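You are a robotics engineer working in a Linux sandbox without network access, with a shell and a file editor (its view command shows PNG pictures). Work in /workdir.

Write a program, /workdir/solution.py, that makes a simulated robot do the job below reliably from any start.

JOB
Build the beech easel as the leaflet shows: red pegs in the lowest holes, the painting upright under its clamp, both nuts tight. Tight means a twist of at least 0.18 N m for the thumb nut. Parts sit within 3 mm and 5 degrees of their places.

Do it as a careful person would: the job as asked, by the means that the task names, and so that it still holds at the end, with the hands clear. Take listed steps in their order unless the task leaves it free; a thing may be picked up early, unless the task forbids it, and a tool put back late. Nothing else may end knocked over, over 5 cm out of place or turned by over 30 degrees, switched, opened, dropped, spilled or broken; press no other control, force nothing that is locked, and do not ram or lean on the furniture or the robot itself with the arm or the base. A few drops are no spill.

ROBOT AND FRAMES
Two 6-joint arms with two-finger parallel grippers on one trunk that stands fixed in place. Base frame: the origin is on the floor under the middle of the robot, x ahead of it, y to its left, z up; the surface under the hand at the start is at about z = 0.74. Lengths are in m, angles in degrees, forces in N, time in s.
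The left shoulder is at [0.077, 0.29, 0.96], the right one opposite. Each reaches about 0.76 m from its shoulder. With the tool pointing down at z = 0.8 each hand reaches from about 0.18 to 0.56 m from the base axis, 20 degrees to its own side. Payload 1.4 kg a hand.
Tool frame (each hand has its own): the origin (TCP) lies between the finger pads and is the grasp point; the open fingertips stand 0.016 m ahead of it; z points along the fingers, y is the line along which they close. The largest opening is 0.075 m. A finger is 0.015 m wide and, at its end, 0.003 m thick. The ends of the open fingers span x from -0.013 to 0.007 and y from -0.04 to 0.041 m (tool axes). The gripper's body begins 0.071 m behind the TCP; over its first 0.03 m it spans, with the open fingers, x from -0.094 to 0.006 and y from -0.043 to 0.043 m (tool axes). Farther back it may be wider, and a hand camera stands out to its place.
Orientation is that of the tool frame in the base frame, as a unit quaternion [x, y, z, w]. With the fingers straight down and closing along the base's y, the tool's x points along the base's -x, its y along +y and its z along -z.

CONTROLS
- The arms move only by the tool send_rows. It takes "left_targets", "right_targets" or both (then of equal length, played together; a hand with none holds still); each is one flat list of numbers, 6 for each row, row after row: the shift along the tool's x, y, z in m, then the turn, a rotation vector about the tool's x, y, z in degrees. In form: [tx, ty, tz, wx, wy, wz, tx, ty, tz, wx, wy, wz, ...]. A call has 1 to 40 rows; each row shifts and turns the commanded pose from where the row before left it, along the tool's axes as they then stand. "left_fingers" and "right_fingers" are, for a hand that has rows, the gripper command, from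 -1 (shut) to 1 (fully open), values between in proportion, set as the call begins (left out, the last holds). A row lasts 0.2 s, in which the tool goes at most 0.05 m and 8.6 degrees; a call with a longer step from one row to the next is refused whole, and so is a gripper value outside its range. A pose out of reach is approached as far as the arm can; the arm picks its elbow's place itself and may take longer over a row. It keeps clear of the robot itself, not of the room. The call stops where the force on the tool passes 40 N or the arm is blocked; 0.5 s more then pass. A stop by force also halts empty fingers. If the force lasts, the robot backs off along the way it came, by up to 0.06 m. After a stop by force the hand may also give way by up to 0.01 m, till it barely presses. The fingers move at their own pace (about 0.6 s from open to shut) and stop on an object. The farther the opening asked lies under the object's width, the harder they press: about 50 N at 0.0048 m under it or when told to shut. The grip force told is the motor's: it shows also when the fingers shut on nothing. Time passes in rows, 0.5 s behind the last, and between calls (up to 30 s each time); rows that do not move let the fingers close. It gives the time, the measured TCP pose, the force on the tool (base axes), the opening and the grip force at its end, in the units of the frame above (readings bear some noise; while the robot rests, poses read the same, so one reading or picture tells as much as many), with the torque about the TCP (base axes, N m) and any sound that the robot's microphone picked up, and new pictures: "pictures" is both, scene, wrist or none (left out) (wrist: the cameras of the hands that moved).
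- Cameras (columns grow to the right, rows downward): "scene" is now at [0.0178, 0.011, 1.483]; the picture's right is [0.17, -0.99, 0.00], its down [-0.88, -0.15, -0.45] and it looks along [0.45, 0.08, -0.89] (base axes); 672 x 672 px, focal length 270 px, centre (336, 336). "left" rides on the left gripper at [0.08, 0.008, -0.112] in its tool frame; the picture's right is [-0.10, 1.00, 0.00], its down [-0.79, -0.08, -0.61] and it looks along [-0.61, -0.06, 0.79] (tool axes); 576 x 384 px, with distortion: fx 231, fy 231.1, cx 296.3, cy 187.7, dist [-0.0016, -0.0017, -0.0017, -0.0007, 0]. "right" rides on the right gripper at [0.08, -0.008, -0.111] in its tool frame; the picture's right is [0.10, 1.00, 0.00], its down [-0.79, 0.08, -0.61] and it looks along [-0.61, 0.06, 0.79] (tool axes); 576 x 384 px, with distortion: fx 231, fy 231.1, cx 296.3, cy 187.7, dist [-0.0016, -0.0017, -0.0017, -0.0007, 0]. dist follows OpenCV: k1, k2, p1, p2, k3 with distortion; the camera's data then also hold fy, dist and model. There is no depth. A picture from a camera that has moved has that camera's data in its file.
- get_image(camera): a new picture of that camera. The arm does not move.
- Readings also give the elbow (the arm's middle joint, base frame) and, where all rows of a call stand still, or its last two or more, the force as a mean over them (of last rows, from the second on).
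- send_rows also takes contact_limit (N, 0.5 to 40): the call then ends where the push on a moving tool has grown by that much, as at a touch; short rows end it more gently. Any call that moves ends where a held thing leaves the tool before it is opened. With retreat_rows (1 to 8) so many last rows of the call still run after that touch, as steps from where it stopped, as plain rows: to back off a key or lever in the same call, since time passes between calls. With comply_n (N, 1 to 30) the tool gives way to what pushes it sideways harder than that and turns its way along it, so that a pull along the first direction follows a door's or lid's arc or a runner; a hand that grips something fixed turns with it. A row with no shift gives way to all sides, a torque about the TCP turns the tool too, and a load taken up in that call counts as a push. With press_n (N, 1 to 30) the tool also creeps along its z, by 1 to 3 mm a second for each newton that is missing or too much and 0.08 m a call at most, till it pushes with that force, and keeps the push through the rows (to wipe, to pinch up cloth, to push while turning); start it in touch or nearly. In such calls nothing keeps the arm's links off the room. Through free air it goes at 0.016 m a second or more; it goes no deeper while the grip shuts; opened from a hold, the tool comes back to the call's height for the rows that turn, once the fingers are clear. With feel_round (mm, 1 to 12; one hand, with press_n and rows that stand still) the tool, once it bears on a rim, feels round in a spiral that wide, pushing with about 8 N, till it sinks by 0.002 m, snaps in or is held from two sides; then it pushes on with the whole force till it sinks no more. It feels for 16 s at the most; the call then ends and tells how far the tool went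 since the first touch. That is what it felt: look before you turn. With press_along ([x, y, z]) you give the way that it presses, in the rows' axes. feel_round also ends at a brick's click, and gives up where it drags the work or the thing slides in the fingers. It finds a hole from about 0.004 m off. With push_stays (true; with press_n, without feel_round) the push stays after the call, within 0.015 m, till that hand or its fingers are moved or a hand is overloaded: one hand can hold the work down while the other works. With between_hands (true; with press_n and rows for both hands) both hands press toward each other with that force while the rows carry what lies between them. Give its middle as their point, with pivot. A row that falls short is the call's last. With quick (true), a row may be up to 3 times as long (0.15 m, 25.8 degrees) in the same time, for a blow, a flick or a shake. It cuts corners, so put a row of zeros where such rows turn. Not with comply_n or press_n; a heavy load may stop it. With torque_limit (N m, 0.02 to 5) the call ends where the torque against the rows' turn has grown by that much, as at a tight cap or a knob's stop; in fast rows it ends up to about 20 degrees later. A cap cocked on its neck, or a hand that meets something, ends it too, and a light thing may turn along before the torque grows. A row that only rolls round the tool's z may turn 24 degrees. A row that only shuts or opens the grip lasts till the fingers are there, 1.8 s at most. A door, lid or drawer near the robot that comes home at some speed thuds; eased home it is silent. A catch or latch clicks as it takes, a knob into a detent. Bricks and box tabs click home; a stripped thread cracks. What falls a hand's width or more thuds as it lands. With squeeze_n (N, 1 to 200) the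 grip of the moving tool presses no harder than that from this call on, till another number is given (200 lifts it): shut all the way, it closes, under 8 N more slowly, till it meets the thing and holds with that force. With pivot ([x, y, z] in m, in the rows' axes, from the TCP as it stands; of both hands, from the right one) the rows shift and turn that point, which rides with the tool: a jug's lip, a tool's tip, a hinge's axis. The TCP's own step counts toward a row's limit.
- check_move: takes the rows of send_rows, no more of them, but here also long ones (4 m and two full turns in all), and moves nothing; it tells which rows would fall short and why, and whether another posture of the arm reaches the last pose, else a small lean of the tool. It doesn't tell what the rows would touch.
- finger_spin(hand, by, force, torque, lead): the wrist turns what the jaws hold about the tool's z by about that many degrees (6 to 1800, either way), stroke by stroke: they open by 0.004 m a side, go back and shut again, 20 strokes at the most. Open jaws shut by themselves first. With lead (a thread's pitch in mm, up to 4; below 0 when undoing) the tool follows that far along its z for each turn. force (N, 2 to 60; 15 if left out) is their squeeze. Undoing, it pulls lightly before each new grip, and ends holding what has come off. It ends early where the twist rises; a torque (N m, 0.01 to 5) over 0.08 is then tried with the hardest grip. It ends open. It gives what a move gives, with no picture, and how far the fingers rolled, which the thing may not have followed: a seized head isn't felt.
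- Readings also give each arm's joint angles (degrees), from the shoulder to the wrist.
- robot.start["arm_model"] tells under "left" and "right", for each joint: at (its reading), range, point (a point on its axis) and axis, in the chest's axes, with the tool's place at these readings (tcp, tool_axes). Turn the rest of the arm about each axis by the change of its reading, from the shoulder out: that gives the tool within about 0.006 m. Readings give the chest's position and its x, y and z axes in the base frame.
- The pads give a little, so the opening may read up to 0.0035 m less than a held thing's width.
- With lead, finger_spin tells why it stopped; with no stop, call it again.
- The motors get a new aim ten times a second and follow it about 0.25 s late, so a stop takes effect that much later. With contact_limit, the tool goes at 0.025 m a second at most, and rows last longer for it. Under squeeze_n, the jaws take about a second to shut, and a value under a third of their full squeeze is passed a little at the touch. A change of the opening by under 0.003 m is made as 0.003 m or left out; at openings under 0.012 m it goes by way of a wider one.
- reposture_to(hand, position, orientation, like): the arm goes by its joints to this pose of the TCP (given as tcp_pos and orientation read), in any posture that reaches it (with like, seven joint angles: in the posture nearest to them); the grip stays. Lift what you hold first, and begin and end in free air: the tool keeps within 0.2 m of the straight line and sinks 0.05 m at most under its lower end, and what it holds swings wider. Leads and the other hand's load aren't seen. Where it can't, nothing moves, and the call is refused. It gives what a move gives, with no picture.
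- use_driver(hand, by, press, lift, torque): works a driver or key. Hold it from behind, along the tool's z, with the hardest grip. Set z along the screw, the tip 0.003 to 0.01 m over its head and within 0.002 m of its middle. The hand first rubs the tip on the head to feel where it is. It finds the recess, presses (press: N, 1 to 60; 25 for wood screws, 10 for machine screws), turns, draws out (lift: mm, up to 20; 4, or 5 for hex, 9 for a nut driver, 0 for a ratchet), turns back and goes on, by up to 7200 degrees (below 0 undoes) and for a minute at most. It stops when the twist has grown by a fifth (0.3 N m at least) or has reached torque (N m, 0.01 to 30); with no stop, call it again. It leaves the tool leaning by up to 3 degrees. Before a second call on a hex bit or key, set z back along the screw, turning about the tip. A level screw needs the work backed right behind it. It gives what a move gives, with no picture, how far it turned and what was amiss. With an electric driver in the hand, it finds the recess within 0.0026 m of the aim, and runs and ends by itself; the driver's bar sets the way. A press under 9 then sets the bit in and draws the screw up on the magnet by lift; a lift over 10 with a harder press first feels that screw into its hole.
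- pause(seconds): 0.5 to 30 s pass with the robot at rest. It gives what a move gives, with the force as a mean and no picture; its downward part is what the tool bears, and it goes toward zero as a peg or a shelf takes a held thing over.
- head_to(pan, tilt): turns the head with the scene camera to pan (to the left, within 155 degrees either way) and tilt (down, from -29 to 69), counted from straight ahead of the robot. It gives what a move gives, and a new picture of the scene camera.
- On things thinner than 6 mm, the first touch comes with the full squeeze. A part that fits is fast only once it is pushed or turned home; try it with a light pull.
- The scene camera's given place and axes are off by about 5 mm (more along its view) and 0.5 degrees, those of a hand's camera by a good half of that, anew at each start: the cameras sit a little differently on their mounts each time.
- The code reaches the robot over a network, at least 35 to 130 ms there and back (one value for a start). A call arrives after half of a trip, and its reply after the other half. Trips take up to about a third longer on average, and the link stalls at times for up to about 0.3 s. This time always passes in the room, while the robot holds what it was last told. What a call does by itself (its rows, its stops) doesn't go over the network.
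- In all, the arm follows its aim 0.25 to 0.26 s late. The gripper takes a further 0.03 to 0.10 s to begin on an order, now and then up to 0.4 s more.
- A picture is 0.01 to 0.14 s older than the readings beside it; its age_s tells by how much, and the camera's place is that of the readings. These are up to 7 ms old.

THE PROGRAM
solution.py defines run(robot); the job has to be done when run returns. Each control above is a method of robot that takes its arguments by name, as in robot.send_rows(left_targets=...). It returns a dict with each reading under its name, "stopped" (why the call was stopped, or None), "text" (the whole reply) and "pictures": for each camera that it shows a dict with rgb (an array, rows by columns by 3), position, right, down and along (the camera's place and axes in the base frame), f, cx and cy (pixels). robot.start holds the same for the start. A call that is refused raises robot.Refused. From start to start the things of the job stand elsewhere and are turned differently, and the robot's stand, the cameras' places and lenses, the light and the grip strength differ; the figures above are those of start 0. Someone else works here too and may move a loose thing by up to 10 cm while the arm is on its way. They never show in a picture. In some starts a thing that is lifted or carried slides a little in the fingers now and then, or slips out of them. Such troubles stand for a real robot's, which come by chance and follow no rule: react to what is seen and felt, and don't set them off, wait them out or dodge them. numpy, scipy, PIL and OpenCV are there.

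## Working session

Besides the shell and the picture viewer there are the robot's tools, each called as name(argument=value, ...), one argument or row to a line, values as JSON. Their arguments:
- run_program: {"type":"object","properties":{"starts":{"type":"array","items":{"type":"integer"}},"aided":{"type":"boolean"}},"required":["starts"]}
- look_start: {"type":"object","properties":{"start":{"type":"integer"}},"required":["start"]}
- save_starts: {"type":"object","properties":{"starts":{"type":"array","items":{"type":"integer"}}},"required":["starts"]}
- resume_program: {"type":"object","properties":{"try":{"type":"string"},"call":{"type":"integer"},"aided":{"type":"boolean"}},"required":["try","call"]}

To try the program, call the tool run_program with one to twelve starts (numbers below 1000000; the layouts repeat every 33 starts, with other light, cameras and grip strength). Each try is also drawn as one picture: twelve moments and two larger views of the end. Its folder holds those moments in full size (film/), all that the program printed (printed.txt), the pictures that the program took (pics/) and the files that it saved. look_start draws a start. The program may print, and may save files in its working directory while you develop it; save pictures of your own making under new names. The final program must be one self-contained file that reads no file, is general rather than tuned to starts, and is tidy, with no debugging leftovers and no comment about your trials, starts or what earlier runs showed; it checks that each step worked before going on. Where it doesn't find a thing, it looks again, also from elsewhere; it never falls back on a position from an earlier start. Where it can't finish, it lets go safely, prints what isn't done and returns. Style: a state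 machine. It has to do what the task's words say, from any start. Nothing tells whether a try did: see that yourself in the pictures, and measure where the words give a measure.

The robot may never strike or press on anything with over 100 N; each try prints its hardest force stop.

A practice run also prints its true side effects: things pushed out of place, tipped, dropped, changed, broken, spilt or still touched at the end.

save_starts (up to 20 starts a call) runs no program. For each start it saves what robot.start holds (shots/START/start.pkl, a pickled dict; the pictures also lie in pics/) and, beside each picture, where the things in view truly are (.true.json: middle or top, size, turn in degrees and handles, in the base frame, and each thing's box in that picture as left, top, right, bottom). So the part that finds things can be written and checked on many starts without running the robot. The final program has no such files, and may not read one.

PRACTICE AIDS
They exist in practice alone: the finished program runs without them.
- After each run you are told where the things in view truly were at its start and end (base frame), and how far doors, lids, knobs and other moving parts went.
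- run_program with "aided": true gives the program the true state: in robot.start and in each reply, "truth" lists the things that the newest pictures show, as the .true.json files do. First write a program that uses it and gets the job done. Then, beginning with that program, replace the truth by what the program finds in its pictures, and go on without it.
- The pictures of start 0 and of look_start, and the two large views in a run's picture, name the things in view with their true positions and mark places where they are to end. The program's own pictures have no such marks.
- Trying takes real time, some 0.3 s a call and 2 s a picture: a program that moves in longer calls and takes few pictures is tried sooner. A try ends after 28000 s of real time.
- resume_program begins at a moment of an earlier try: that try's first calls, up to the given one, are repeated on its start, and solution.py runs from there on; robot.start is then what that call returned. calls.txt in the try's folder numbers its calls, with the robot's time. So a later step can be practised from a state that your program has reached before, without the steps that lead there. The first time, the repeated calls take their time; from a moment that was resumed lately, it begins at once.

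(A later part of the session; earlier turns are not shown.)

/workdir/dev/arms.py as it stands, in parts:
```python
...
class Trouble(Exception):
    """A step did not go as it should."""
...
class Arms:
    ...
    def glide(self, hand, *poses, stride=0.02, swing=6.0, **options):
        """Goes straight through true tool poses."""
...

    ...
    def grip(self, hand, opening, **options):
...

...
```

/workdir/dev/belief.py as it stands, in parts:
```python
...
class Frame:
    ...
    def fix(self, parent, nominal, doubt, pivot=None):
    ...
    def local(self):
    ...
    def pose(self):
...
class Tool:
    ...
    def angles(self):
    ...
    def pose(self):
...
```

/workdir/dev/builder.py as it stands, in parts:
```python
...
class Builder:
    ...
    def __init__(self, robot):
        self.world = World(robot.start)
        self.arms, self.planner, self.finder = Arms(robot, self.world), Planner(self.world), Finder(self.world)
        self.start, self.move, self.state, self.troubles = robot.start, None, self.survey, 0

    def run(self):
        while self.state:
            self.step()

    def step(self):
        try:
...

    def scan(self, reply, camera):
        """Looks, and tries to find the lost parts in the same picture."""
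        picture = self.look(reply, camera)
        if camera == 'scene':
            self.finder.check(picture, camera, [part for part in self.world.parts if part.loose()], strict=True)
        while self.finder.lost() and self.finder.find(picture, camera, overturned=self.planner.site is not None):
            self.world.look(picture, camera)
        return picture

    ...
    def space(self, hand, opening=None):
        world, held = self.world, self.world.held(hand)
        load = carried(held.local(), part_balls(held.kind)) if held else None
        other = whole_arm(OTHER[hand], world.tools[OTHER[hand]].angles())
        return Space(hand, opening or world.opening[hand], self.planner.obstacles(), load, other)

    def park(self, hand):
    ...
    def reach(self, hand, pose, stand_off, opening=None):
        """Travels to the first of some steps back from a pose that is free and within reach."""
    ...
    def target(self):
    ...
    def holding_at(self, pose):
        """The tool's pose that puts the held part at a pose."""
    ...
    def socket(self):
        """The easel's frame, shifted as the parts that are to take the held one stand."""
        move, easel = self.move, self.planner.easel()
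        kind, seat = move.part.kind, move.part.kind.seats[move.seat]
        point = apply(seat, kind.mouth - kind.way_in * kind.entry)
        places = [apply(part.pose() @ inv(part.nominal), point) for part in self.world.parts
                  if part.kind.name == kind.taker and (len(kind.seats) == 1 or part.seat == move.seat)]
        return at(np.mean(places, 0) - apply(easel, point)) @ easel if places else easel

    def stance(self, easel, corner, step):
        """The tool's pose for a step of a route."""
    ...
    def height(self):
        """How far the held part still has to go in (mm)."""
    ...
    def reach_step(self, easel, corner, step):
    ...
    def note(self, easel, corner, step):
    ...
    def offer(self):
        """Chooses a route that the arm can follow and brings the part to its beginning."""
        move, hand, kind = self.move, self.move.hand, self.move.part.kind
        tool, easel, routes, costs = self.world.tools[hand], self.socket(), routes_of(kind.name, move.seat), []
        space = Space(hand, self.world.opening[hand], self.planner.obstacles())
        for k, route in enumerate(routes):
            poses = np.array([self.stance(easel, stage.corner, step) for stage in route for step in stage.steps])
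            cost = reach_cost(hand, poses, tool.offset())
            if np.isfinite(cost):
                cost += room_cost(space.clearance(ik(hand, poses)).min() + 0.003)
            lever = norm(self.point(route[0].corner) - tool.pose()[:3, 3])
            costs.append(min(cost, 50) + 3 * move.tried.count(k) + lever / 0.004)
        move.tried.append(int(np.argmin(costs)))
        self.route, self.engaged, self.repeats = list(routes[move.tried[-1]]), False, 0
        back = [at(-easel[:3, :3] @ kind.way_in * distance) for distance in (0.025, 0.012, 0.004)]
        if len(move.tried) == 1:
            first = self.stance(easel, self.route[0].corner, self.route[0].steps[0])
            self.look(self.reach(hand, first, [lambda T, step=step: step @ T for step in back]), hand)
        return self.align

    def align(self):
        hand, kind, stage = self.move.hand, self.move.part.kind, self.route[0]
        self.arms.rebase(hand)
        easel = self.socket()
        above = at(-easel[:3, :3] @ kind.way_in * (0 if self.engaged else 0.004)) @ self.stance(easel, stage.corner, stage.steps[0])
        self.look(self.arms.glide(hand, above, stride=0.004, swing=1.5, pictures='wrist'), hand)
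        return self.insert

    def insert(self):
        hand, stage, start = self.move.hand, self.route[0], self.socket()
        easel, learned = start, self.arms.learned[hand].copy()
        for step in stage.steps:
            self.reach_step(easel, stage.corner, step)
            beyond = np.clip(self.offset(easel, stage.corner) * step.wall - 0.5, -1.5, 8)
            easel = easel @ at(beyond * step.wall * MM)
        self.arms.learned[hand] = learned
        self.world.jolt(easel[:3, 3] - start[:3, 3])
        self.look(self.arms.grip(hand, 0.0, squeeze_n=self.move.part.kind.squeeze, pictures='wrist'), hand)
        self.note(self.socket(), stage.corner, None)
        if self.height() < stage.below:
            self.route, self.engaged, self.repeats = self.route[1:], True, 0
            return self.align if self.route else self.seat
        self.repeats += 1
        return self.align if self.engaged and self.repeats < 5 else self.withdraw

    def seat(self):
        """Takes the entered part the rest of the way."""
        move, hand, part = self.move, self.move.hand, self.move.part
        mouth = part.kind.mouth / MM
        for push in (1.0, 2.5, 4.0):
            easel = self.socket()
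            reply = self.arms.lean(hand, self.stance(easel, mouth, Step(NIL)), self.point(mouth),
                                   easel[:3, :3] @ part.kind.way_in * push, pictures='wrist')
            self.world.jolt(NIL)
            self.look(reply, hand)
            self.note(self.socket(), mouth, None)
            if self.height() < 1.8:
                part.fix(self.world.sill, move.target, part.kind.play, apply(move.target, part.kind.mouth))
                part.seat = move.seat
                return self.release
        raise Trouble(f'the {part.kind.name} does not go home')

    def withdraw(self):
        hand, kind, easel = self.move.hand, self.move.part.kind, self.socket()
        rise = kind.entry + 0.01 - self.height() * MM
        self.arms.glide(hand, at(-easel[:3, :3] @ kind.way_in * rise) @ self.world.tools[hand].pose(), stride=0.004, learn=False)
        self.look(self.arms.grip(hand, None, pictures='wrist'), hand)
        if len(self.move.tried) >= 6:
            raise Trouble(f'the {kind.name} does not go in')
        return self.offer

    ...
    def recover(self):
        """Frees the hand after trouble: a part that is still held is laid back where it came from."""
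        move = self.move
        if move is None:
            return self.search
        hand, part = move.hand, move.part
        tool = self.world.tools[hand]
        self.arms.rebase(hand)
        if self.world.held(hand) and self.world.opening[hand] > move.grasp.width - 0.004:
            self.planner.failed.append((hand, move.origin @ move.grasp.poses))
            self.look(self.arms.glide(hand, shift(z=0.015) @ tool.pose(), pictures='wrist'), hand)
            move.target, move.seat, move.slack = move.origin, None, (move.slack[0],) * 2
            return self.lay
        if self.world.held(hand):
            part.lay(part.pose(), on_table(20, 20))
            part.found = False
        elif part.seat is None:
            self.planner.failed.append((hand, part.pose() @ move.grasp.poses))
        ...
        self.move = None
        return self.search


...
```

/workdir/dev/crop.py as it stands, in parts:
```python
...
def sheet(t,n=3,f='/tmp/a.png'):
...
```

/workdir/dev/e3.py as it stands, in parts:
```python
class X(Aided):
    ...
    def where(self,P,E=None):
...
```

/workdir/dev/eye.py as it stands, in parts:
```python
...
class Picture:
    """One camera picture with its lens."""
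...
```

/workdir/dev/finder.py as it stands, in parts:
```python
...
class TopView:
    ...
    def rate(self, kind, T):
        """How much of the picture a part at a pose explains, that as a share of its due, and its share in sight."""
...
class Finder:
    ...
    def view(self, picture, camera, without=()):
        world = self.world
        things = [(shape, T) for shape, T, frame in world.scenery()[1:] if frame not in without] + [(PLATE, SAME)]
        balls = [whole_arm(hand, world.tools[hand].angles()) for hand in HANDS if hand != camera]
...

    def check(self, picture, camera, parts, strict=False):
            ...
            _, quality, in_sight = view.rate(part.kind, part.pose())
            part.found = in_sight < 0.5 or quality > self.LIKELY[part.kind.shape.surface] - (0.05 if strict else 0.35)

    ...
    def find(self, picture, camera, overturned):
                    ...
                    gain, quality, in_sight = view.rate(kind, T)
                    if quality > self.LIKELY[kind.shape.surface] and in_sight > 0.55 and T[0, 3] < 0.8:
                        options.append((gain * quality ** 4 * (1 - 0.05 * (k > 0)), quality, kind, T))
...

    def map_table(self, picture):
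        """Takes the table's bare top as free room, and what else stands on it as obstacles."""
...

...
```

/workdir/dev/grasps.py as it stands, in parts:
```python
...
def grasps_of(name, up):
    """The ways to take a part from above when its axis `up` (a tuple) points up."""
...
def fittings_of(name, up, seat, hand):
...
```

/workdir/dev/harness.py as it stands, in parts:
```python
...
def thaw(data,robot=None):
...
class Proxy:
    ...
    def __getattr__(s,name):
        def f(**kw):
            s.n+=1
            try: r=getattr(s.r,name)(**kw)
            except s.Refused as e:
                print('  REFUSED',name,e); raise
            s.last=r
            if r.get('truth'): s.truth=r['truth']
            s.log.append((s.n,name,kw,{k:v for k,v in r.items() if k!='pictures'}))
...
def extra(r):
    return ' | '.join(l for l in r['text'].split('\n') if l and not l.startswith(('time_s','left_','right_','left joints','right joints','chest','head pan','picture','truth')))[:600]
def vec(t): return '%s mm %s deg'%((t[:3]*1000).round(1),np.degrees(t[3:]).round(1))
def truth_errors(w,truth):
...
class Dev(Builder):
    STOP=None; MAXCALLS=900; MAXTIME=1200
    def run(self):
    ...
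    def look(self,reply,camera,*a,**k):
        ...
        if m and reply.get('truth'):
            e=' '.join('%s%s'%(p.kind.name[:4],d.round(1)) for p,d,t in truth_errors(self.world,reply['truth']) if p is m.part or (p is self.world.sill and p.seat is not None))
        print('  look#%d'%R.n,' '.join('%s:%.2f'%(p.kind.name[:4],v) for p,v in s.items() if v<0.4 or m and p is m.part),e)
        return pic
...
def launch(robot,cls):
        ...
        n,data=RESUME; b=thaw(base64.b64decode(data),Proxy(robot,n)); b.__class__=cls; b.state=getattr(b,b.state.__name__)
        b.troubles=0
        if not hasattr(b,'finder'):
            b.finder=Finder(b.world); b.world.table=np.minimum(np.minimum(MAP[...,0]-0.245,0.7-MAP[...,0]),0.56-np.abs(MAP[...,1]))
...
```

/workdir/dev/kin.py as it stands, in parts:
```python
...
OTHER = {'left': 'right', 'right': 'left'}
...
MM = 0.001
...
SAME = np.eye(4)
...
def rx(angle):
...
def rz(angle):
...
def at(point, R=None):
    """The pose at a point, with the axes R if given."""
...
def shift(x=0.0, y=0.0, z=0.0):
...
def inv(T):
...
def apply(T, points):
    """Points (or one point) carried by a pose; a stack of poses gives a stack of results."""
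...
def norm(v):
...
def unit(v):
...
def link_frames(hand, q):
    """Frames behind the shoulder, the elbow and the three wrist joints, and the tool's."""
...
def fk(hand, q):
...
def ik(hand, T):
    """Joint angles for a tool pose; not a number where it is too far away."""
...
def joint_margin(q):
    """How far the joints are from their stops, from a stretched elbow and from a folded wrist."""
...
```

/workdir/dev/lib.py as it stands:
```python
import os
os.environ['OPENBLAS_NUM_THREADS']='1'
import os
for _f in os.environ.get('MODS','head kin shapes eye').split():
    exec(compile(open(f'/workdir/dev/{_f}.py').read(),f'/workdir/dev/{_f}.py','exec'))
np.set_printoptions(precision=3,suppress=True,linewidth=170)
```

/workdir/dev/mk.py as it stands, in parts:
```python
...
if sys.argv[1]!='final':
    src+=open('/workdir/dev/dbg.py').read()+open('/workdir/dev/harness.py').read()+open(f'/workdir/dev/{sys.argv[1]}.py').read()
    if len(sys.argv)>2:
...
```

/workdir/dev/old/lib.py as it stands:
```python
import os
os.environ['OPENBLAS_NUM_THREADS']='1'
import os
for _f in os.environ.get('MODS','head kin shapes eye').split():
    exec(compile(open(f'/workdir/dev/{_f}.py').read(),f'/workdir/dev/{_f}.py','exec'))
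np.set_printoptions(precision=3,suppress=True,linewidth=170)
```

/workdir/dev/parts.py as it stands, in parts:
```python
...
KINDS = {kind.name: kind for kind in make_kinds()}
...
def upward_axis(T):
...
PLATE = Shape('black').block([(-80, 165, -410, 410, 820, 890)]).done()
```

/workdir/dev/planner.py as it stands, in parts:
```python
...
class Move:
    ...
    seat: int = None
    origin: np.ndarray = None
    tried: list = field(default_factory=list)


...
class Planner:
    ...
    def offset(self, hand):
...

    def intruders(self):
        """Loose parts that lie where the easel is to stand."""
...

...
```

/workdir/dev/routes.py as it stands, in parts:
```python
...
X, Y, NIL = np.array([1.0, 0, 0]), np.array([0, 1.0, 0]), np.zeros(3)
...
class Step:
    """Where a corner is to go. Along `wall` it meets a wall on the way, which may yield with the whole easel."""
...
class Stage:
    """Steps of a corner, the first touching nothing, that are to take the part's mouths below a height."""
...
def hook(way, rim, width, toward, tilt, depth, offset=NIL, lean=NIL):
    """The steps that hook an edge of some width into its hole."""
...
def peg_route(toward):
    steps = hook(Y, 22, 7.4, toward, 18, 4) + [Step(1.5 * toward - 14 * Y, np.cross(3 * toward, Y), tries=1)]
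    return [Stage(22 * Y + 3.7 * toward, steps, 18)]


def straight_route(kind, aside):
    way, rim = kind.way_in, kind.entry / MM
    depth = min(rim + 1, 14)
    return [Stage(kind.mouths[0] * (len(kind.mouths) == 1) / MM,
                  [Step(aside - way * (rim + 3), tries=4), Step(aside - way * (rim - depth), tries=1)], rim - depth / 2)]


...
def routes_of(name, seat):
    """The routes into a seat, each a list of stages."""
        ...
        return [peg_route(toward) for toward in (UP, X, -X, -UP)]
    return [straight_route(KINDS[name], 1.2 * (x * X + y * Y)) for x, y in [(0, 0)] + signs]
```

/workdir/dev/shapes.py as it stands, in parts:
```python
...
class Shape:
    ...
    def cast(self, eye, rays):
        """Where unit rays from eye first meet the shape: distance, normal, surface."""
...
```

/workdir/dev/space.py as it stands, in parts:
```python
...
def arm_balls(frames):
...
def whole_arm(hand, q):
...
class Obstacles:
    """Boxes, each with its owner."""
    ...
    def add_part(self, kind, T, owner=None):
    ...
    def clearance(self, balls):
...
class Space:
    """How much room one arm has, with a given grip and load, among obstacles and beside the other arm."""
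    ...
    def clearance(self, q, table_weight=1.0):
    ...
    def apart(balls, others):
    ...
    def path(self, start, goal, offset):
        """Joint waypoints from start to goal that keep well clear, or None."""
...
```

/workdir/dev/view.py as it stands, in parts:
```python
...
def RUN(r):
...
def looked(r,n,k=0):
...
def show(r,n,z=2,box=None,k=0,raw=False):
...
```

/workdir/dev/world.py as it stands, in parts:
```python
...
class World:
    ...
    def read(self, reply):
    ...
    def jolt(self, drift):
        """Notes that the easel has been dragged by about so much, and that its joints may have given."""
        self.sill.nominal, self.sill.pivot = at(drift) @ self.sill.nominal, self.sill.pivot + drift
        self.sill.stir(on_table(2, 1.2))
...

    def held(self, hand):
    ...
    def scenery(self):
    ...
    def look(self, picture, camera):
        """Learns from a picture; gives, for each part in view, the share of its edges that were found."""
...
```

View /tmp/a.png

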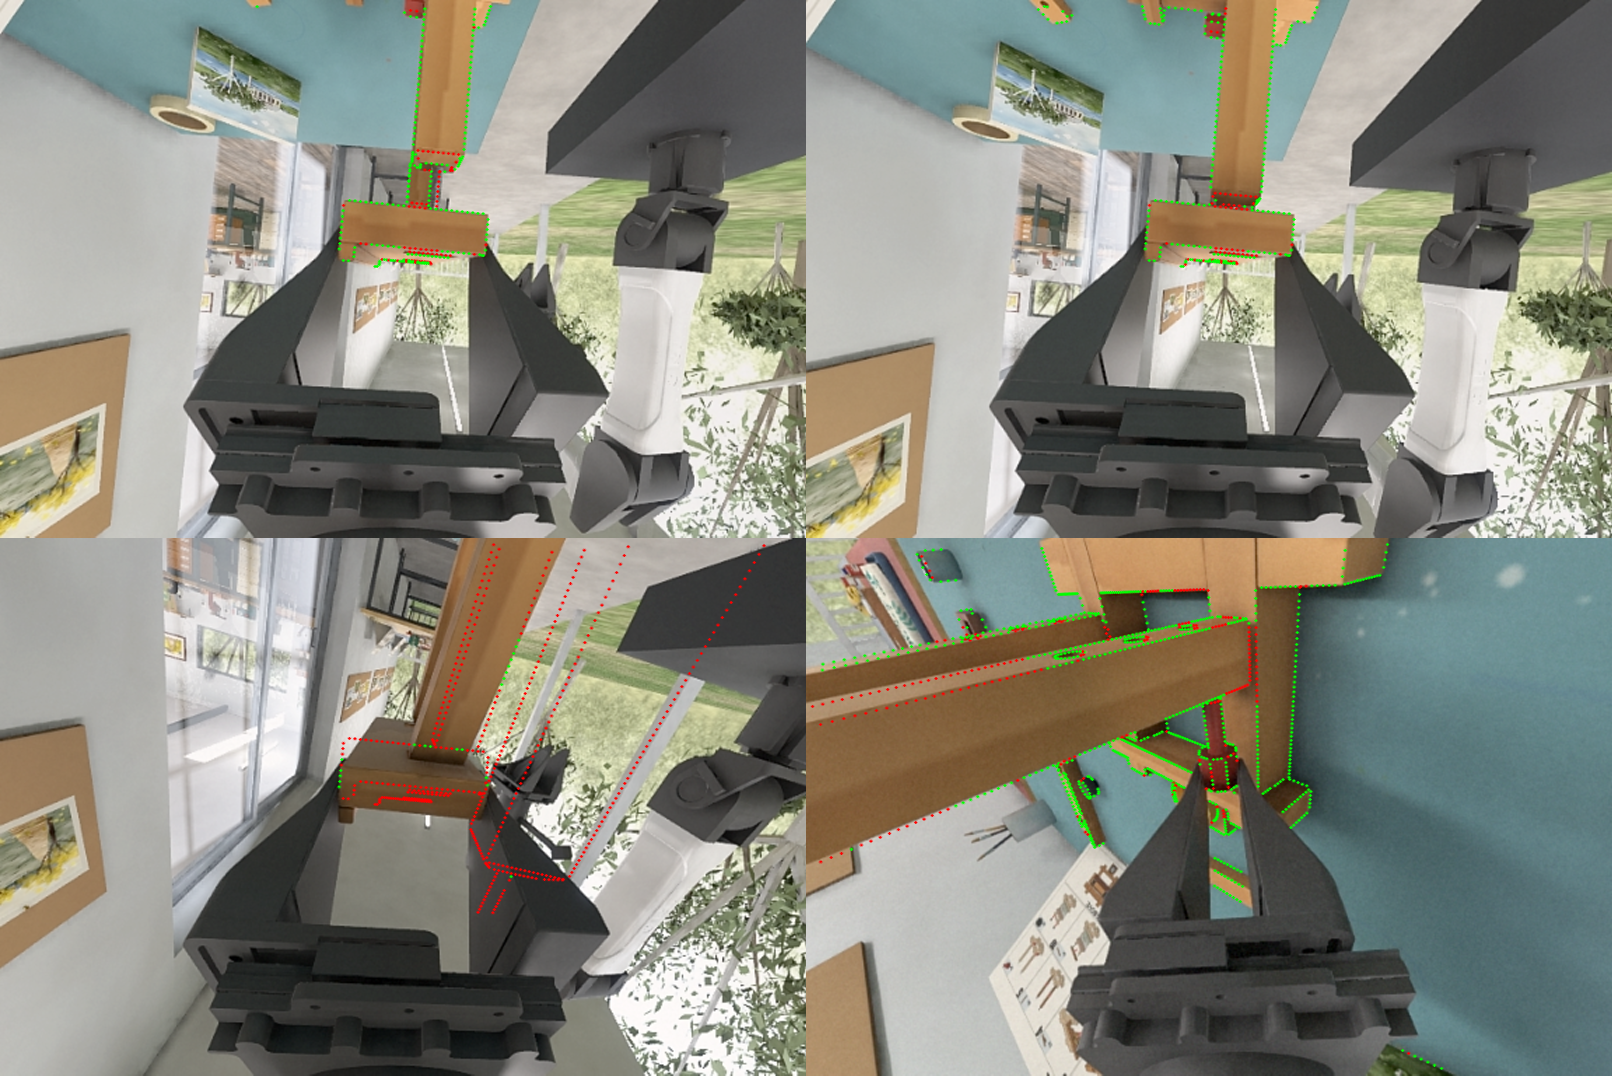

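```bash
cd /workdir/dev; cat > t_x.py <<'E'
from view import *
r='031_start0'
for n in (445,446,448):
    b,cam,pic,truth=looked(r,n); w=b.world; P=Picture(pic); p=[p for p in w.parts if p.kind.name=='painting'][0]
    s=w.look(P,cam); print(n,p.found,s.get(p),b.finder.view(P,cam,[p]).rate(p.kind,p.pose()))
for n,cam,st,pic,truth in RUN(r)['looks']:
    if n>450: break
    b=thaw(st); p=[p for p in b.world.parts if p.kind.name=='painting'][0]
    if not p.found: print('lost before',n); break
    last=n
b,cam,pic,truth=looked(r,last); w=b.world; P=Picture(pic); p=[p for p in w.parts if p.kind.name=='painting'][0]
s=w.look(P,cam); print(last,p.found,s.get(p),b.finder.view(P,cam,[p]).rate(p.kind,p.pose()))
for name in ('ledge','clamp','head rail','painting','peg','nut'):
  k=KINDS[name]; up=upward_axis(k.rest); g=grasps_of(name,up); f=fittings_of(name,up,0,'left')
  print(name,len(f.cost))
  for i in np.argsort(f.cost)[[0,1,2,4,8,12,16,24,32]] if len(f.cost)>32 else np.argsort(f.cost):
    T=inv(k.seats[0])@f.poses[i,2]; print('   %.1f'%f.cost[i],(T[:3,3]*1000).round(),'z',T[:3,2].round(2),'x',T[:3,0].round(2))
sheet([show(r,last,1.5)],1)
E
python3 t_x.py
```

```text
445 False None (np.float64(116.61420097771452), np.float64(0.32545466925872746), np.float64(0.9837973528069375))
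446 False None (np.float64(-449.5526024699511), np.float64(0.1863793140393386), np.float64(0.6466842588343277))
448 False None (np.float64(507.1301785560381), np.float64(0.48369523534980396), np.float64(0.6183884178346888))
lost before 363
361 True 0.27431099543282383 (np.float64(27.95324854392493), np.float64(0.17185983983441322), np.float64(0.5551657802421637))
ledge 6
   5.1 [ 80. -10.  18.] z [-0.77  0.   -0.64] x [ 0.64  0.   -0.77]
   5.1 [-80. -10.  18.] z [ 0.77  0.   -0.64] x [-0.64  0.   -0.77]
   5.4 [-89. -10.  18.] z [ 0.77  0.   -0.64] x [-0.64  0.   -0.77]
   5.4 [ 89. -10.  18.] z [-0.77  0.   -0.64] x [ 0.64  0.   -0.77]
   6.0 [-88. -10.  19.] z [ 0.71  0.   -0.71] x [-0.71  0.   -0.71]
   6.0 [ 88. -10.  19.] z [-0.71  0.   -0.71] x [ 0.71  0.   -0.71]
clamp 273
   0.0 [ -1. -10.  23.] z [ 0.09  0.   -1.  ] x [-1.    0.   -0.09]
   0.0 [  1. -10.  23.] z [-0.09  0.   -1.  ] x [ 1.    0.   -0.09]
   0.1 [ 10. -10.  23.] z [-0.09  0.   -1.  ] x [ 1.    0.   -0.09]
   0.1 [  2. -10.  24.] z [-0.17  0.   -0.98] x [ 0.98  0.   -0.17]
   0.1 [-11. -10.  24.] z [ 0.17  0.   -0.98] x [-0.98  0.   -0.17]
   0.2 [ -2. -10.  24.] z [ 0.26  0.   -0.97] x [-0.97  0.   -0.26]
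   0.2 [ 12. -10.  24.] z [-0.26  0.   -0.97] x [ 0.97  0.   -0.26]
   0.3 [  3. -10.  24.] z [-0.34  0.   -0.94] x [ 0.94  0.   -0.34]
   0.4 [-13. -10.  24.] z [ 0.34  0.   -0.94] x [-0.94  0.   -0.34]
head rail 1204
   0.0 [ 0.  0. 19.] z [ 0.  0. -1.] x [1. 0. 0.]
   0.0 [ 0.  0. 19.] z [ 0.  0. -1.] x [-1.  0.  0.]
   0.0 [ 0.  0. 19.] z [ 0.  0. -1.] x [-1.  0.  0.]
   0.0 [-1.  0. 19.] z [ 0.09  0.   -1.  ] x [1.   0.   0.09]
   0.0 [ 1.  0. 19.] z [-0.09  0.   -1.  ] x [ 1.   -0.   -0.09]
   0.0 [ 9.  0. 19.] z [ 0.  0. -1.] x [-1.  0.  0.]
   0.0 [-9.  0. 19.] z [ 0.  0. -1.] x [ 1. -0.  0.]
   0.1 [ 8.  0. 19.] z [ 0.09  0.   -1.  ] x [1.   0.   0.09]
   0.1 [-10.   0.  19.] z [ 0.09 -0.   -1.  ] x [-1.    0.   -0.09]
painting 10
   0.7 [ -4.   0. 103.] z [ 0.42  0.   -0.91] x [-0.91  0.   -0.42]
   0.7 [  4.   0. 103.] z [-0.42  0.   -0.91] x [ 0.91  0.   -0.42]
   0.9 [ -4.   0. 103.] z [-0.5   0.   -0.87] x [ 0.87  0.   -0.5 ]
   0.9 [  4.   0. 103.] z [ 0.5   0.   -0.87] x [-0.87  0.   -0.5 ]
   1.9 [-13.   0. 103.] z [-0.57  0.   -0.82] x [ 0.82  0.   -0.57]
   1.9 [ 13.   0. 103.] z [ 0.57  0.   -0.82] x [-0.82  0.   -0.57]
   2.1 [ 12.   0. 103.] z [-0.34  0.   -0.94] x [ 0.94  0.   -0.34]
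   2.1 [-12.   0. 103.] z [ 0.34  0.   -0.94] x [-0.94  0.   -0.34]
   3.3 [ 21.   0. 102.] z [ 0.64  0.   -0.77] x [-0.77  0.   -0.64]
   3.3 [-21.   0. 102.] z [-0.64  0.   -0.77] x [ 0.77  0.   -0.64]
peg 12
   1.2 [ -8. -13.   8.] z [ 0.71  0.   -0.71] x [0. 1. 0.]
   1.2 [ -8. -14.   8.] z [ 0.7   0.09 -0.7 ] x [-0.06  1.    0.06]
   1.2 [ -8. -15.   8.] z [ 0.7   0.17 -0.7 ] x [-0.12  0.98  0.12]
   1.3 [ -8. -15.   8.] z [ 0.68  0.26 -0.68] x [-0.18  0.97  0.18]
   1.5 [ -9. -16.   9.] z [ 0.66  0.34 -0.66] x [-0.24  0.94  0.24]
   1.7 [ -9. -17.   9.] z [ 0.64  0.42 -0.64] x [-0.3   0.91  0.3 ]
   2.1 [ -8. -18.   8.] z [ 0.61  0.5  -0.61] x [-0.35  0.87  0.35]
   4.1 [ -8. -19.   8.] z [ 0.54  0.64 -0.54] x [ 0.45 -0.77 -0.45]
   4.2 [ -7. -19.   7.] z [ 0.5   0.71 -0.5 ] x [ 0.5  -0.71 -0.5 ]
   4.3 [  0. -20.  10.] z [ 0.    0.77 -0.64] x [ 0.   -0.64 -0.77]
   4.5 [  0. -17.  10.] z [ 0.    0.77 -0.64] x [ 0.   -0.64 -0.77]
   4.6 [ -7. -20.   7.] z [ 0.45  0.77 -0.45] x [ 0.54 -0.64 -0.54]
nut 216
   0.0 [ 0.  0. 22.] z [ 0.  0. -1.] x [-0.97  0.26  0.  ]
   0.0 [ 0.  0. 22.] z [ 0.  0. -1.] x [-1.  0.  0.]
   0.0 [ 0.  0. 22.] z [ 0.  0. -1.] x [-0.97 -0.26  0.  ]
   0.0 [ 0.  0. 22.] z [ 0.  0. -1.] x [ 1. -0.  0.]
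   0.0 [ 0.  0. 22.] z [ 0.  0. -1.] x [-0.87  0.5   0.  ]
   0.0 [-1. -0. 22.] z [ 0.08  0.02 -1.  ] x [-0.96 -0.26 -0.09]
   0.0 [ 1. -0. 22.] z [-0.08  0.02 -1.  ] x [ 0.96 -0.26 -0.09]
   0.0 [-1.  0. 22.] z [ 0.08 -0.02 -1.  ] x [-0.96  0.26 -0.09]
   0.1 [-1.  1. 23.] z [ 0.15 -0.09 -0.98] x [ 0.85 -0.49  0.17]
```

View /tmp/a.png

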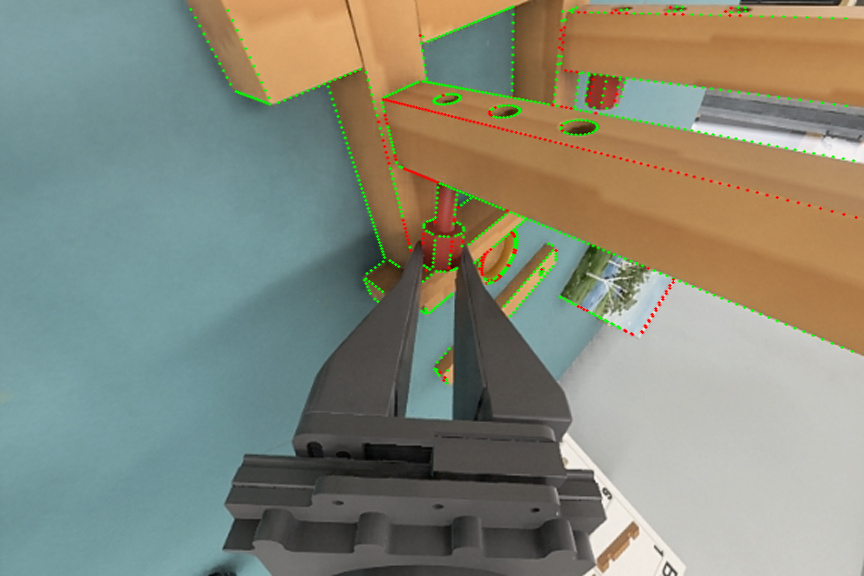

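```bash
cd /workdir/dev; python3 - <<'E'
import re
def sub(f,a,b,n=1):
    s=open(f).read(); assert a in s,(f,a); open(f,'w').write(s.replace(a,b) if n==0 else s.replace(a,b,n))
sub('world.py','''        self.sill.nominal, self.sill.pivot = at(drift)''','''        drift = drift * [1, 1, 0]
        self.sill.nominal, self.sill.pivot = at(drift)''')
sub('planner.py','''    def intruders(self):''','''    def vantage(self, hand, points, busy):
        """Joint angles from which a hand's camera sees some points well, and from another side than the other does."""
        world = self.world
        azimuth, elevation, away, roll = [a.ravel() for a in np.meshgrid(
            np.arange(0, 360, 12.0), (12, 24, 36, 50), (0.17, 0.2, 0.24, 0.29, 0.35, 0.42), (-70, -35, 0, 35, 70))]
        eyes = at(points.mean(0)) @ rz(azimuth) @ rx(90 + elevation) @ shift(z=-away) @ rz(roll) @ rx(-18)
        q = ik(hand, eyes @ inv(world.cameras[hand].local()))
        keep = joint_margin(q - self.offset(hand)) > 5
        q, eyes = q[keep], eyes[keep, :3, 3]
        things, blocks = [thing[:2] for thing in world.scenery()], Obstacles()

        def sharpness(eye):
            sight = points - eye
            clear = cast(things, eye, unit(sight))[0] > norm(sight) - 0.012
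            on_way = eye + sight[:, None] * np.linspace(0, 1, 12)[:, None]
            clear &= Space.apart(np.pad(on_way, ((0, 0), (0, 0), (0, 1))), limbs) > 0.01
            across = np.eye(3) - 0.98 * unit(sight)[:, :, None] * unit(sight)[:, None]
            return across * (np.where(clear, 1, 0.15) / np.square(norm(sight)))[:, None, None]

        limbs = arm_balls(link_frames(OTHER[hand], world.tools[OTHER[hand]].angles()))
        first = sharpness(world.cameras[OTHER[hand]].pose()[:3, 3])
        free = Space(hand, world.opening[hand], self.obstacles(), other=busy).clearance(q) > 0.022
        doubt = [np.trace(np.linalg.inv(first + sharpness(eye)), axis1=1, axis2=2).sum() for eye in eyes[free]]
        return q[free][np.argmin(doubt)] if doubt else None

    def intruders(self):''')
sub('planner.py',"things, blocks = [thing[:2] for thing in world.scenery()], Obstacles()","things = [thing[:2] for thing in world.scenery()]")
sub('finder.py','''            part.found = in_sight < 0.5 or quality''','''            steep = unit(view.eye - part.middle())[2] > 0.55
            part.found = in_sight < 0.5 or not steep or quality''')
sub('finder.py',"things = [(shape, T) for shape, T, frame in world.scenery()[1:] if frame not in without] + [(PLATE, SAME)]",
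"things = [(shape, T) for shape, T, frame in world.scenery()[1:] if frame not in without] + [(PLATE, SAME)]")
sub('finder.py','''in_sight > 0.55 and T[0, 3] < 0.8:''','''in_sight > 0.55 and self.possible(kind, T):''')
sub('finder.py','''    def map_table(self, picture):''','''    def possible(self, kind, T):
        """Whether a part can lie at a pose: not far off, and not within the other things on the table."""
        middle = apply(T, kind.shape.middle)
        return middle[0] < 0.78 and self.world.furniture.clearance(np.r_[middle, 0][None, None])[0] > 0

    def map_table(self, picture):''')
sub('routes.py','''    steps = hook(Y, 22, 7.4, toward, 18, 4) + [Step(1.5 * toward - 14 * Y, np.cross(3 * toward, Y), tries=1)]
''','''    tilt = np.cross(15 * toward, Y)
    steps = [Step(-2.2 * toward - 24 * Y, tilt, tries=4), Step(-2.2 * toward - 20.3 * Y, tilt),
             Step(2.5 * toward - 18 * Y, tilt), Step(2 * toward - 16 * Y, 0.5 * tilt, tries=1),
             Step(0.5 * toward - 13 * Y, tries=1)]
''')
sub('routes.py','''    depth = min(rim + 1, 14)
    return [Stage(kind.mouths[0] * (len(kind.mouths) == 1) / MM,
                  [Step(aside - way * (rim + 3), tries=4), Step(aside - way * (rim - depth), tries=1)], rim - depth / 2)]
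''','''    ledges = [(rim, 14), (rim - 21.8, 9)] if kind.name in ('ledge', 'clamp') else [(rim, min(rim, 8))]
    return [Stage(kind.mouth / MM, [Step(aside - way * (top + 2.5), tries=4), Step(aside - way * (top - depth), tries=1)],
                  top - 0.55 * depth) for top, depth in ledges]
''')
sub('routes.py','''    return [straight_route(KINDS[name], 1.2 * (x * X + y * Y)) for x, y in [(0, 0)] + signs]''','''    return [straight_route(KINDS[name])]''')
sub('routes.py','def straight_route(kind, aside):','def straight_route(kind):')
sub('routes.py','Step(aside - way * (top + 2.5), tries=4), Step(aside - way * (top - depth), tries=1)','Step(-way * (top + 2.5), tries=4), Step(-way * (top - depth), tries=1)')
f='builder.py'
sub(f,'''    def scan(self, reply, camera):''','''    def watch(self, reply):
        """Learns from the working hand's picture in a reply, and from one of the hand that looks on."""
        other = OTHER[self.move.hand]
        self.look(reply, self.move.hand)
        if self.move.watched:
            self.look(self.arms.robot.get_image(camera=other), other)

    def scan(self, reply, camera):''')
sub('planner.py',"    origin: np.ndarray = None\n","    origin: np.ndarray = None\n    watched: bool = False\n")
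sub(f,'''        other = whole_arm(OTHER[hand], world.tools[OTHER[hand]].angles())
        return Space(hand, opening or world.opening[hand], self.planner.obstacles(), load, other)
''','''        other, its = whole_arm(OTHER[hand], world.tools[OTHER[hand]].angles()), world.held(OTHER[hand])
        obstacles = self.planner.obstacles().add_part(its.kind, its.pose()) if its else self.planner.obstacles()
        return Space(hand, opening or world.opening[hand], obstacles, load, other)
''')
sub(f,'''        point = apply(seat, kind.mouth - kind.way_in * kind.entry)
''','''        point = apply(seat, kind.mouth - kind.way_in * kind.entry * (len(self.route) > 0))
''')
sub(f,"        self.start, self.move, self.state, self.troubles = robot.start, None, self.survey, 0\n","        self.start, self.move, self.state, self.troubles = robot.start, None, self.survey, 0\n        self.route, self.engaged, self.repeats = [], False, 0\n")
sub(f,'''        tool, easel, routes, costs = self.world.tools[hand], self.socket(), routes_of(kind.name, move.seat), []
''','''        tool, easel, routes, costs = self.world.tools[hand], self.planner.easel(), routes_of(kind.name, move.seat), []
''')
sub(f,'''        if len(move.tried) == 1:
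            first = self.stance(easel, self.route[0].corner, self.route[0].steps[0])
            self.look(self.reach(hand, first, [lambda T, step=step: step @ T for step in back]), hand)
        return self.align
''','''        if len(move.tried) > 1:
            return self.align
        if kind.name == 'painting':
            back = [at(easel[:3, :3] @ [0, -0.022, 0.02])] + back
        first = self.stance(easel, self.route[0].corner, self.route[0].steps[0])
        self.look(self.reach(hand, first, [lambda T, step=step: step @ T for step in back]), hand)
        return self.look_on

    def look_on(self):
        """Brings the free hand's camera to where it sees the joint from a second side."""
        move, hand, other, kind = self.move, self.move.hand, OTHER[self.move.hand], self.move.part.kind
        easel, seated = self.planner.easel(), self.holding_at(self.target())
        poses = [self.stance(easel, stage.corner, stage.steps[0]) for route in routes_of(kind.name, move.seat) for stage in route]
        poses += [self.world.tools[hand].pose(), seated, seated @ shift(z=-0.04), at(-easel[:3, :3] @ kind.way_in * kind.entry / 2) @ seated]
        busy = np.vstack([whole_arm(hand, q) for q in ik(hand, np.array(poses)) if np.isfinite(q).all()])
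        busy = busy[np.unique(np.round(busy / 0.02), axis=0, return_index=True)[1]]
        points = apply(easel @ kind.seats[move.seat], kind.mouths - kind.way_in * (kind.entry + 0.003))
        goal = self.planner.vantage(other, points, busy)
        if goal is not None:
            self.look(self.arms.travel(other, self.space(other), goal, pictures='wrist'), other)
            move.watched = True
        return self.align
''')
sub(f,"self.look(self.arms.glide(hand, above, stride=0.004, swing=1.5, pictures='wrist'), hand)","self.watch(self.arms.glide(hand, above, stride=0.004, swing=1.5, pictures='wrist'))")
sub(f,"self.look(self.arms.grip(hand, 0.0, squeeze_n=self.move.part.kind.squeeze, pictures='wrist'), hand)","self.watch(self.arms.grip(hand, 0.0, squeeze_n=self.move.part.kind.squeeze, pictures='wrist'))")
sub(f,"            return self.align if self.route else self.seat\n","            return self.align if self.route else self.slide\n")
sub(f,'''    def seat(self):
''','''    def slide(self):
        """Takes a part down the uprights a short stretch at a time, and eases it back where it binds."""
        hand, kind, before = self.move.hand, self.move.part.kind, self.height()
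        if before < 22:
            return self.seat
        easel, mouth = self.socket(), kind.mouth / MM
        stretch = 12 if kind.entry / MM - before < 45 or before < 45 or self.repeats else 22
        here, goal = [Step(-kind.way_in * height) for height in (before + 3 * (self.repeats > 0), before - stretch)]
        self.reach_step(easel, mouth, here)
        reply = self.arms.glide(hand, self.stance(easel, mouth, goal), stride=0.004, learn=False, pictures='wrist')
        self.world.jolt(NIL)
        self.watch(reply)
        self.note(self.socket(), mouth, None)
        self.repeats = 0 if self.height() < before - 0.5 * stretch else self.repeats + 1
        if self.repeats > 5:
            raise Trouble(f'the {kind.name} binds')
        return self.slide

    def seat(self):
''')
sub(f,'''            self.world.jolt(NIL)
            self.look(reply, hand)
            self.note(self.socket(), mouth, None)
            if self.height() < 1.8:''','''            self.world.jolt(NIL)
            self.watch(reply)
            self.note(self.socket(), mouth, None)
            if self.height() < 1.8:''')
sub(f,"        self.look(self.arms.grip(hand, None, pictures='wrist'), hand)\n        if len(self.move.tried)","        if len(self.move.tried)")
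sub(f,'''        if self.world.held(hand) and self.world.opening[hand] > move.grasp.width - 0.004:
''','''        if self.world.held(hand) and self.world.opening[hand] > move.grasp.width - 0.004:
            if move.tried and self.engaged:
                part.fix(self.world.sill, move.target, part.kind.play, apply(move.target, part.kind.mouth))
                part.seat = move.seat
                return self.release
''')
f='harness.py'
sub(f,"        b.troubles=0\n","        b.troubles=0; b.__dict__.setdefault('route',[])\n")
sub(f,"l.startswith(('time_s',","l.startswith(('stops so far','time_s',")
sub(f,'''        print('  look#%d'%R.n,' '.join''','''        print('  %s#%d'%('look' if not m or camera==m.hand else 'eye2',R.n),' '.join''')
sub(f,'''            e=' '.join('%s%s'%(p.kind.name[:4],d.round(1)) for p,d,t in truth_errors(self.world,reply['truth']) if p is m.part or (p is self.world.sill and p.seat is not None))
''','''            E={p:d for p,d,t in truth_errors(self.world,reply['truth'])}; w=self.world
            if m.part in E and w.sill in E and w.sill.seat is not None and m.part is not w.sill: e='err %s sill %s'%(((E[m.part]-E[w.sill])@w.sill.pose()[:3,:3]).round(1),E[w.sill].round(0))
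''')
sub(f,"            try: r=getattr(s.r,name)(**kw)","            try: r=getattr(s.r,name)(**kw)")
sub(f,"            s.last=r\n","            if 'time_s' in r and 'left_wrist_force' in r: s.last=r\n")
sub(f,"                self.step()\n","                self.step()\n                if self.troubles>self.TROUBLES: break\n")
sub(f,"STOP=None;","STOP=None; TROUBLES=99;")
E
cat > e1.py <<'E'
class E(Dev):
    TROUBLES=0
    def STOP(self): return self.move and self.move.part.kind.name=='nut' and self.state.__name__=='insert'
def run(robot): launch(robot,E)
E
cat > t_x.py <<'E'
from view import *
import time
for n in (297,361,468):
    b=thaw([v for k,v in RUN('031_start0')['marks'].items() if k==(n,'align')][0]); b.__class__=Builder
    class A:
        def travel(s,hand,space,goal,**k):
            t=time.time(); p=space.path(b.world.tools[hand].angles(),goal,b.world.tools[hand].offset()); print('path',p is not None and len(p),time.time()-t)
            E=inv(b.planner.easel())@fk(hand,goal)@b.world.cameras[hand].local(); print(goal.round(),'eye',E[:3,3],'along',E[:3,2],'own',(inv(b.planner.easel())@b.world.cameras[b.move.hand].pose())[:3,3])
    b.arms=A(); b.look=lambda *a:0
    t=time.time(); b.look_on(); print(b.move.part.kind.name,b.move.hand,b.move.seat,time.time()-t)
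E
python3 t_x.py; head -3 ../runs/031_start0/calls.txt
```

```text
path 2 0.0221099853515625
[36. 66. 53. 36. 32. 23.] eye [-0.163 -0.049  0.148] along [ 0.909 -0.299 -0.291] own [0.135 0.013 0.133]
peg left 1 1.0826201438903809
path 3 2.362518787384033
[ 31. -26. 167. -11.  83. -42.] eye [0.126 0.072 0.147] along [-0.905 -0.398 -0.153] own [-0.135  0.015  0.133]
peg right 0 3.1379892826080322
path 3 0.2563188076019287
[  2. -23. 122.  39.  59.  19.] eye [0.063 0.107 0.318] along [-0.228 -0.965 -0.132] own [-0.224 -0.052  0.294]
ledge right 0 1.1270592212677002
1 0.9 s reposture_to
2 6.3 s send_rows
3 7.1 s reposture_to
```

```bash
cd /workdir/dev; sed -i 's/> norm(sight) - 0.012/> norm(sight) - 0.002/' planner.py; python3 t_x.py; cd ..; python3 dev/mk.py e1 031_start0 290 choose
```

```text
path 2 0.026179075241088867
[36. 66. 53. 36. 32. 23.] eye [-0.163 -0.049  0.148] along [ 0.909 -0.299 -0.291] own [0.135 0.013 0.133]
peg left 1 1.1544189453125
path 3 0.5371901988983154
[  18.   26.   81.   79.   71. -103.] eye [ 0.091 -0.165  0.272] along [-0.669  0.519 -0.531] own [-0.135  0.015  0.133]
peg right 0 1.3884751796722412
path 3 0.3144559860229492
[  2. -23. 122.  39.  59.  19.] eye [0.063 0.107 0.318] along [-0.228 -0.965 -0.132] own [-0.224 -0.052  0.294]
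ledge right 0 1.194420576095581
(290, 'choose')
```

resume_program(
  try="031_start0",
  call=290,
  aided=true,
)

```text
start 0: the program ran to its end; ended at 1433 s after 246 calls; force stops 0; side effects: ea nut0 is still touched; picture: runs/032_start0/film.png
truly, at the start (base frame, m): easel sill middle [0.465, -0.088, 0.754], turned 79.0 degrees; easel foot middle [0.364, 0.382, 0.754], turned -140.0 degrees; easel foot middle [0.373, -0.097, 0.754], turned -171.0 degrees; dipper rail middle [0.264, -0.058, 0.754], turned -69.0 degrees; dipper cup middle [0.3, -0.282, 0.757], turned -91.0 degrees; easel upright middle [0.495, 0.245, 0.752], turned -91.0 degrees; ledge peg middle [0.3, 0.157, 0.748], turned -100.0 degrees; easel upright middle [0.496, 0.285, 0.752], turned -90.0 degrees; ledge peg middle [0.343, 0.198, 0.748], turned -107.0 degrees; easel ledge middle [0.613, -0.152, 0.751], turned 174.0 degrees; small canvas painting middle [0.595, 0.383, 0.79], turned -51.0 degrees; canvas clamp middle [0.425, -0.281, 0.751], turned -1.0 degrees; head rail middle [0.471, 0.126, 0.746], turned 130.0 degrees; thumb nut middle [0.552, -0.073, 0.749], turned -55.0 degrees; thumb nut middle [0.545, -0.253, 0.749], turned -137.0 degrees
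truly, at the end (base frame, m): easel sill middle [0.306, 0.168, 0.754], turned 91.0 degrees; easel foot middle [0.36, 0.112, 0.754], turned 90.0 degrees; easel foot middle [0.359, 0.224, 0.754], turned 90.0 degrees; dipper rail middle [0.443, 0.169, 0.757], turned 90.0 degrees; dipper cup middle [0.3, -0.282, 0.757], turned -91.0 degrees; easel upright middle [0.345, 0.224, 0.869], turned -90.0 degrees; easel upright middle [0.346, 0.112, 0.869], turned -90.0 degrees; easel ledge middle [0.354, 0.169, 0.809], turned 91.0 degrees; small canvas painting middle [0.371, 0.173, 0.86], turned 89.0 degrees; canvas clamp middle [0.358, 0.167, 0.919], turned 91.0 degrees; head rail middle [0.35, 0.168, 0.974], turned 91.0 degrees; thumb nut middle [0.348, 0.109, 1.008], turned 14.0 degrees; thumb nut middle [0.545, -0.253, 0.749], turned -137.0 degrees
left seat 0
  settle 3.6 1.3 [-0.1  0.6  0.6 -0.3  0.9  0.1]
  look#497 head:0.87 err [-2.7 -1.1 -1.3] sill [ 6. -1.  1.]
#497 1307s offer head rail left seat 0
  look#498 head:0.88 err [ 0.6  0.8 -1. ] sill [ 8. -2.  1.]
#498 1312s look_on head rail left seat 0
  eye2#500 head:0.59 err [ 0.4  0.3 -0. ] sill [ 6. -1.  1.]
#500 1326s align head rail left seat 0
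  look#502 head:0.89 err [-0.7 -0.3  0.3] sill [ 6. -1.  1.]
  #503 taken
  eye2#503 head:0.53 err [-0.6 -0.2  0.4] sill [ 6. -1.  1.]
#503 1332s insert head rail left seat 0
   #504 r0 -0 -0 24.3 / 0 0 0  at 0.3 -0.1 24.4 / 0.1 -1.9 0.1  F 1 -0 -0
   #505 r0 -0 -0 13.8 / 0 0 0  at 0.5 0.2 12.8 / 0.5 -0.1 0.2  F 0 -0 -2
  look#506 head:0.87 err [-0.1  1.   0.2] sill [ 7. -1.  1.]
  #507 taken
  eye2#507 head:0.55 err [-0.2  0.8  0.4] sill [ 6. -1.  1.]
   #507 r0 SEEN h=12.9  at 0.7 1.9 12.7 / 0.4 -0.2 0.1  F -0 0 -1
#507 1339s slide head rail left seat 0
#507 1339s seat head rail left seat 0
  look#508 head:0.74 err [-0.4  0.9 -0.5] sill [ 8. -2.  1.]
  #509 taken
  eye2#509 upri:0.36 head:0.51 err [-0.5  0.2 -0.5] sill [ 6. -2.  1.]
   #509 r0 SEEN h=0.9  at 0.9 0.3 0.5 / 0.5 -0.4 0.1  F -0 -0 2
#509 1343s release head rail left seat 0
  look#511 head:0.79 err [-0.   0.4 -0.4] sill [ 6. -2.  1.]
#511 1348s choose 
#512 1356s approach nut right seat None
  look#513 nut:0.85 err [-4.5  2.9 -1.1] sill [ 6. -2.  1.]
  look#514 nut:0.81 err [-4.5  2.9 -1.1] sill [ 6. -2.  1.]
#514 1366s take nut right seat None
  settle 0.7 [-0.  -0.4  0.5  0.1 -0.  -0.1]
  look#517 nut:0.84 err [-3.5  3.6 -2.7] sill [ 6. -2.  1.]
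#517 1372s lay nut right seat None
  look#518 nut:0.87 err [-3.2  3.4 -1.9] sill [ 6. -1.  1.]
#519 1379s release nut right seat None
  look#521 nut:0.84 err [-4.5  4.4 -0.7] sill [ 6. -1.  1.]
#521 1382s choose 
#522 1391s approach nut left seat 0
  look#524 nut:0.79 err [-4.5  4.3 -0.7] sill [ 6. -1.  1.]
  look#525 nut:0.78 err [-4.5  4.2 -0.7] sill [ 6. -1.  1.]
#525 1402s take nut left seat 0
  settle 2.6 2.6 3.1 1.2 [ 0.7 -0.7  0.5  0.2  0.4  0.1]
  look#531 nut:0.93 err [-4.4  1.   1.6] sill [ 6. -1.  1.]
#531 1412s offer nut left seat 0
  look#532 nut:0.82 err [-0.8  0.8 -1.4] sill [ 6. -0.  1.]
#532 1417s look_on nut left seat 0
  eye2#533 nut:0.47 err [-0.2  0.6 -0.2] sill [ 6. -0.  1.]
#533 1426s align nut left seat 0
  look#535 nut:0.68 err [-0.6  0.3 -0.8] sill [ 6. -0.  1.]
  #536 taken
  eye2#536 nut:0.44 err [-0.2  0.4 -0.3] sill [ 6. -0.  1.]
#536 1432s insert nut left seat 0
```

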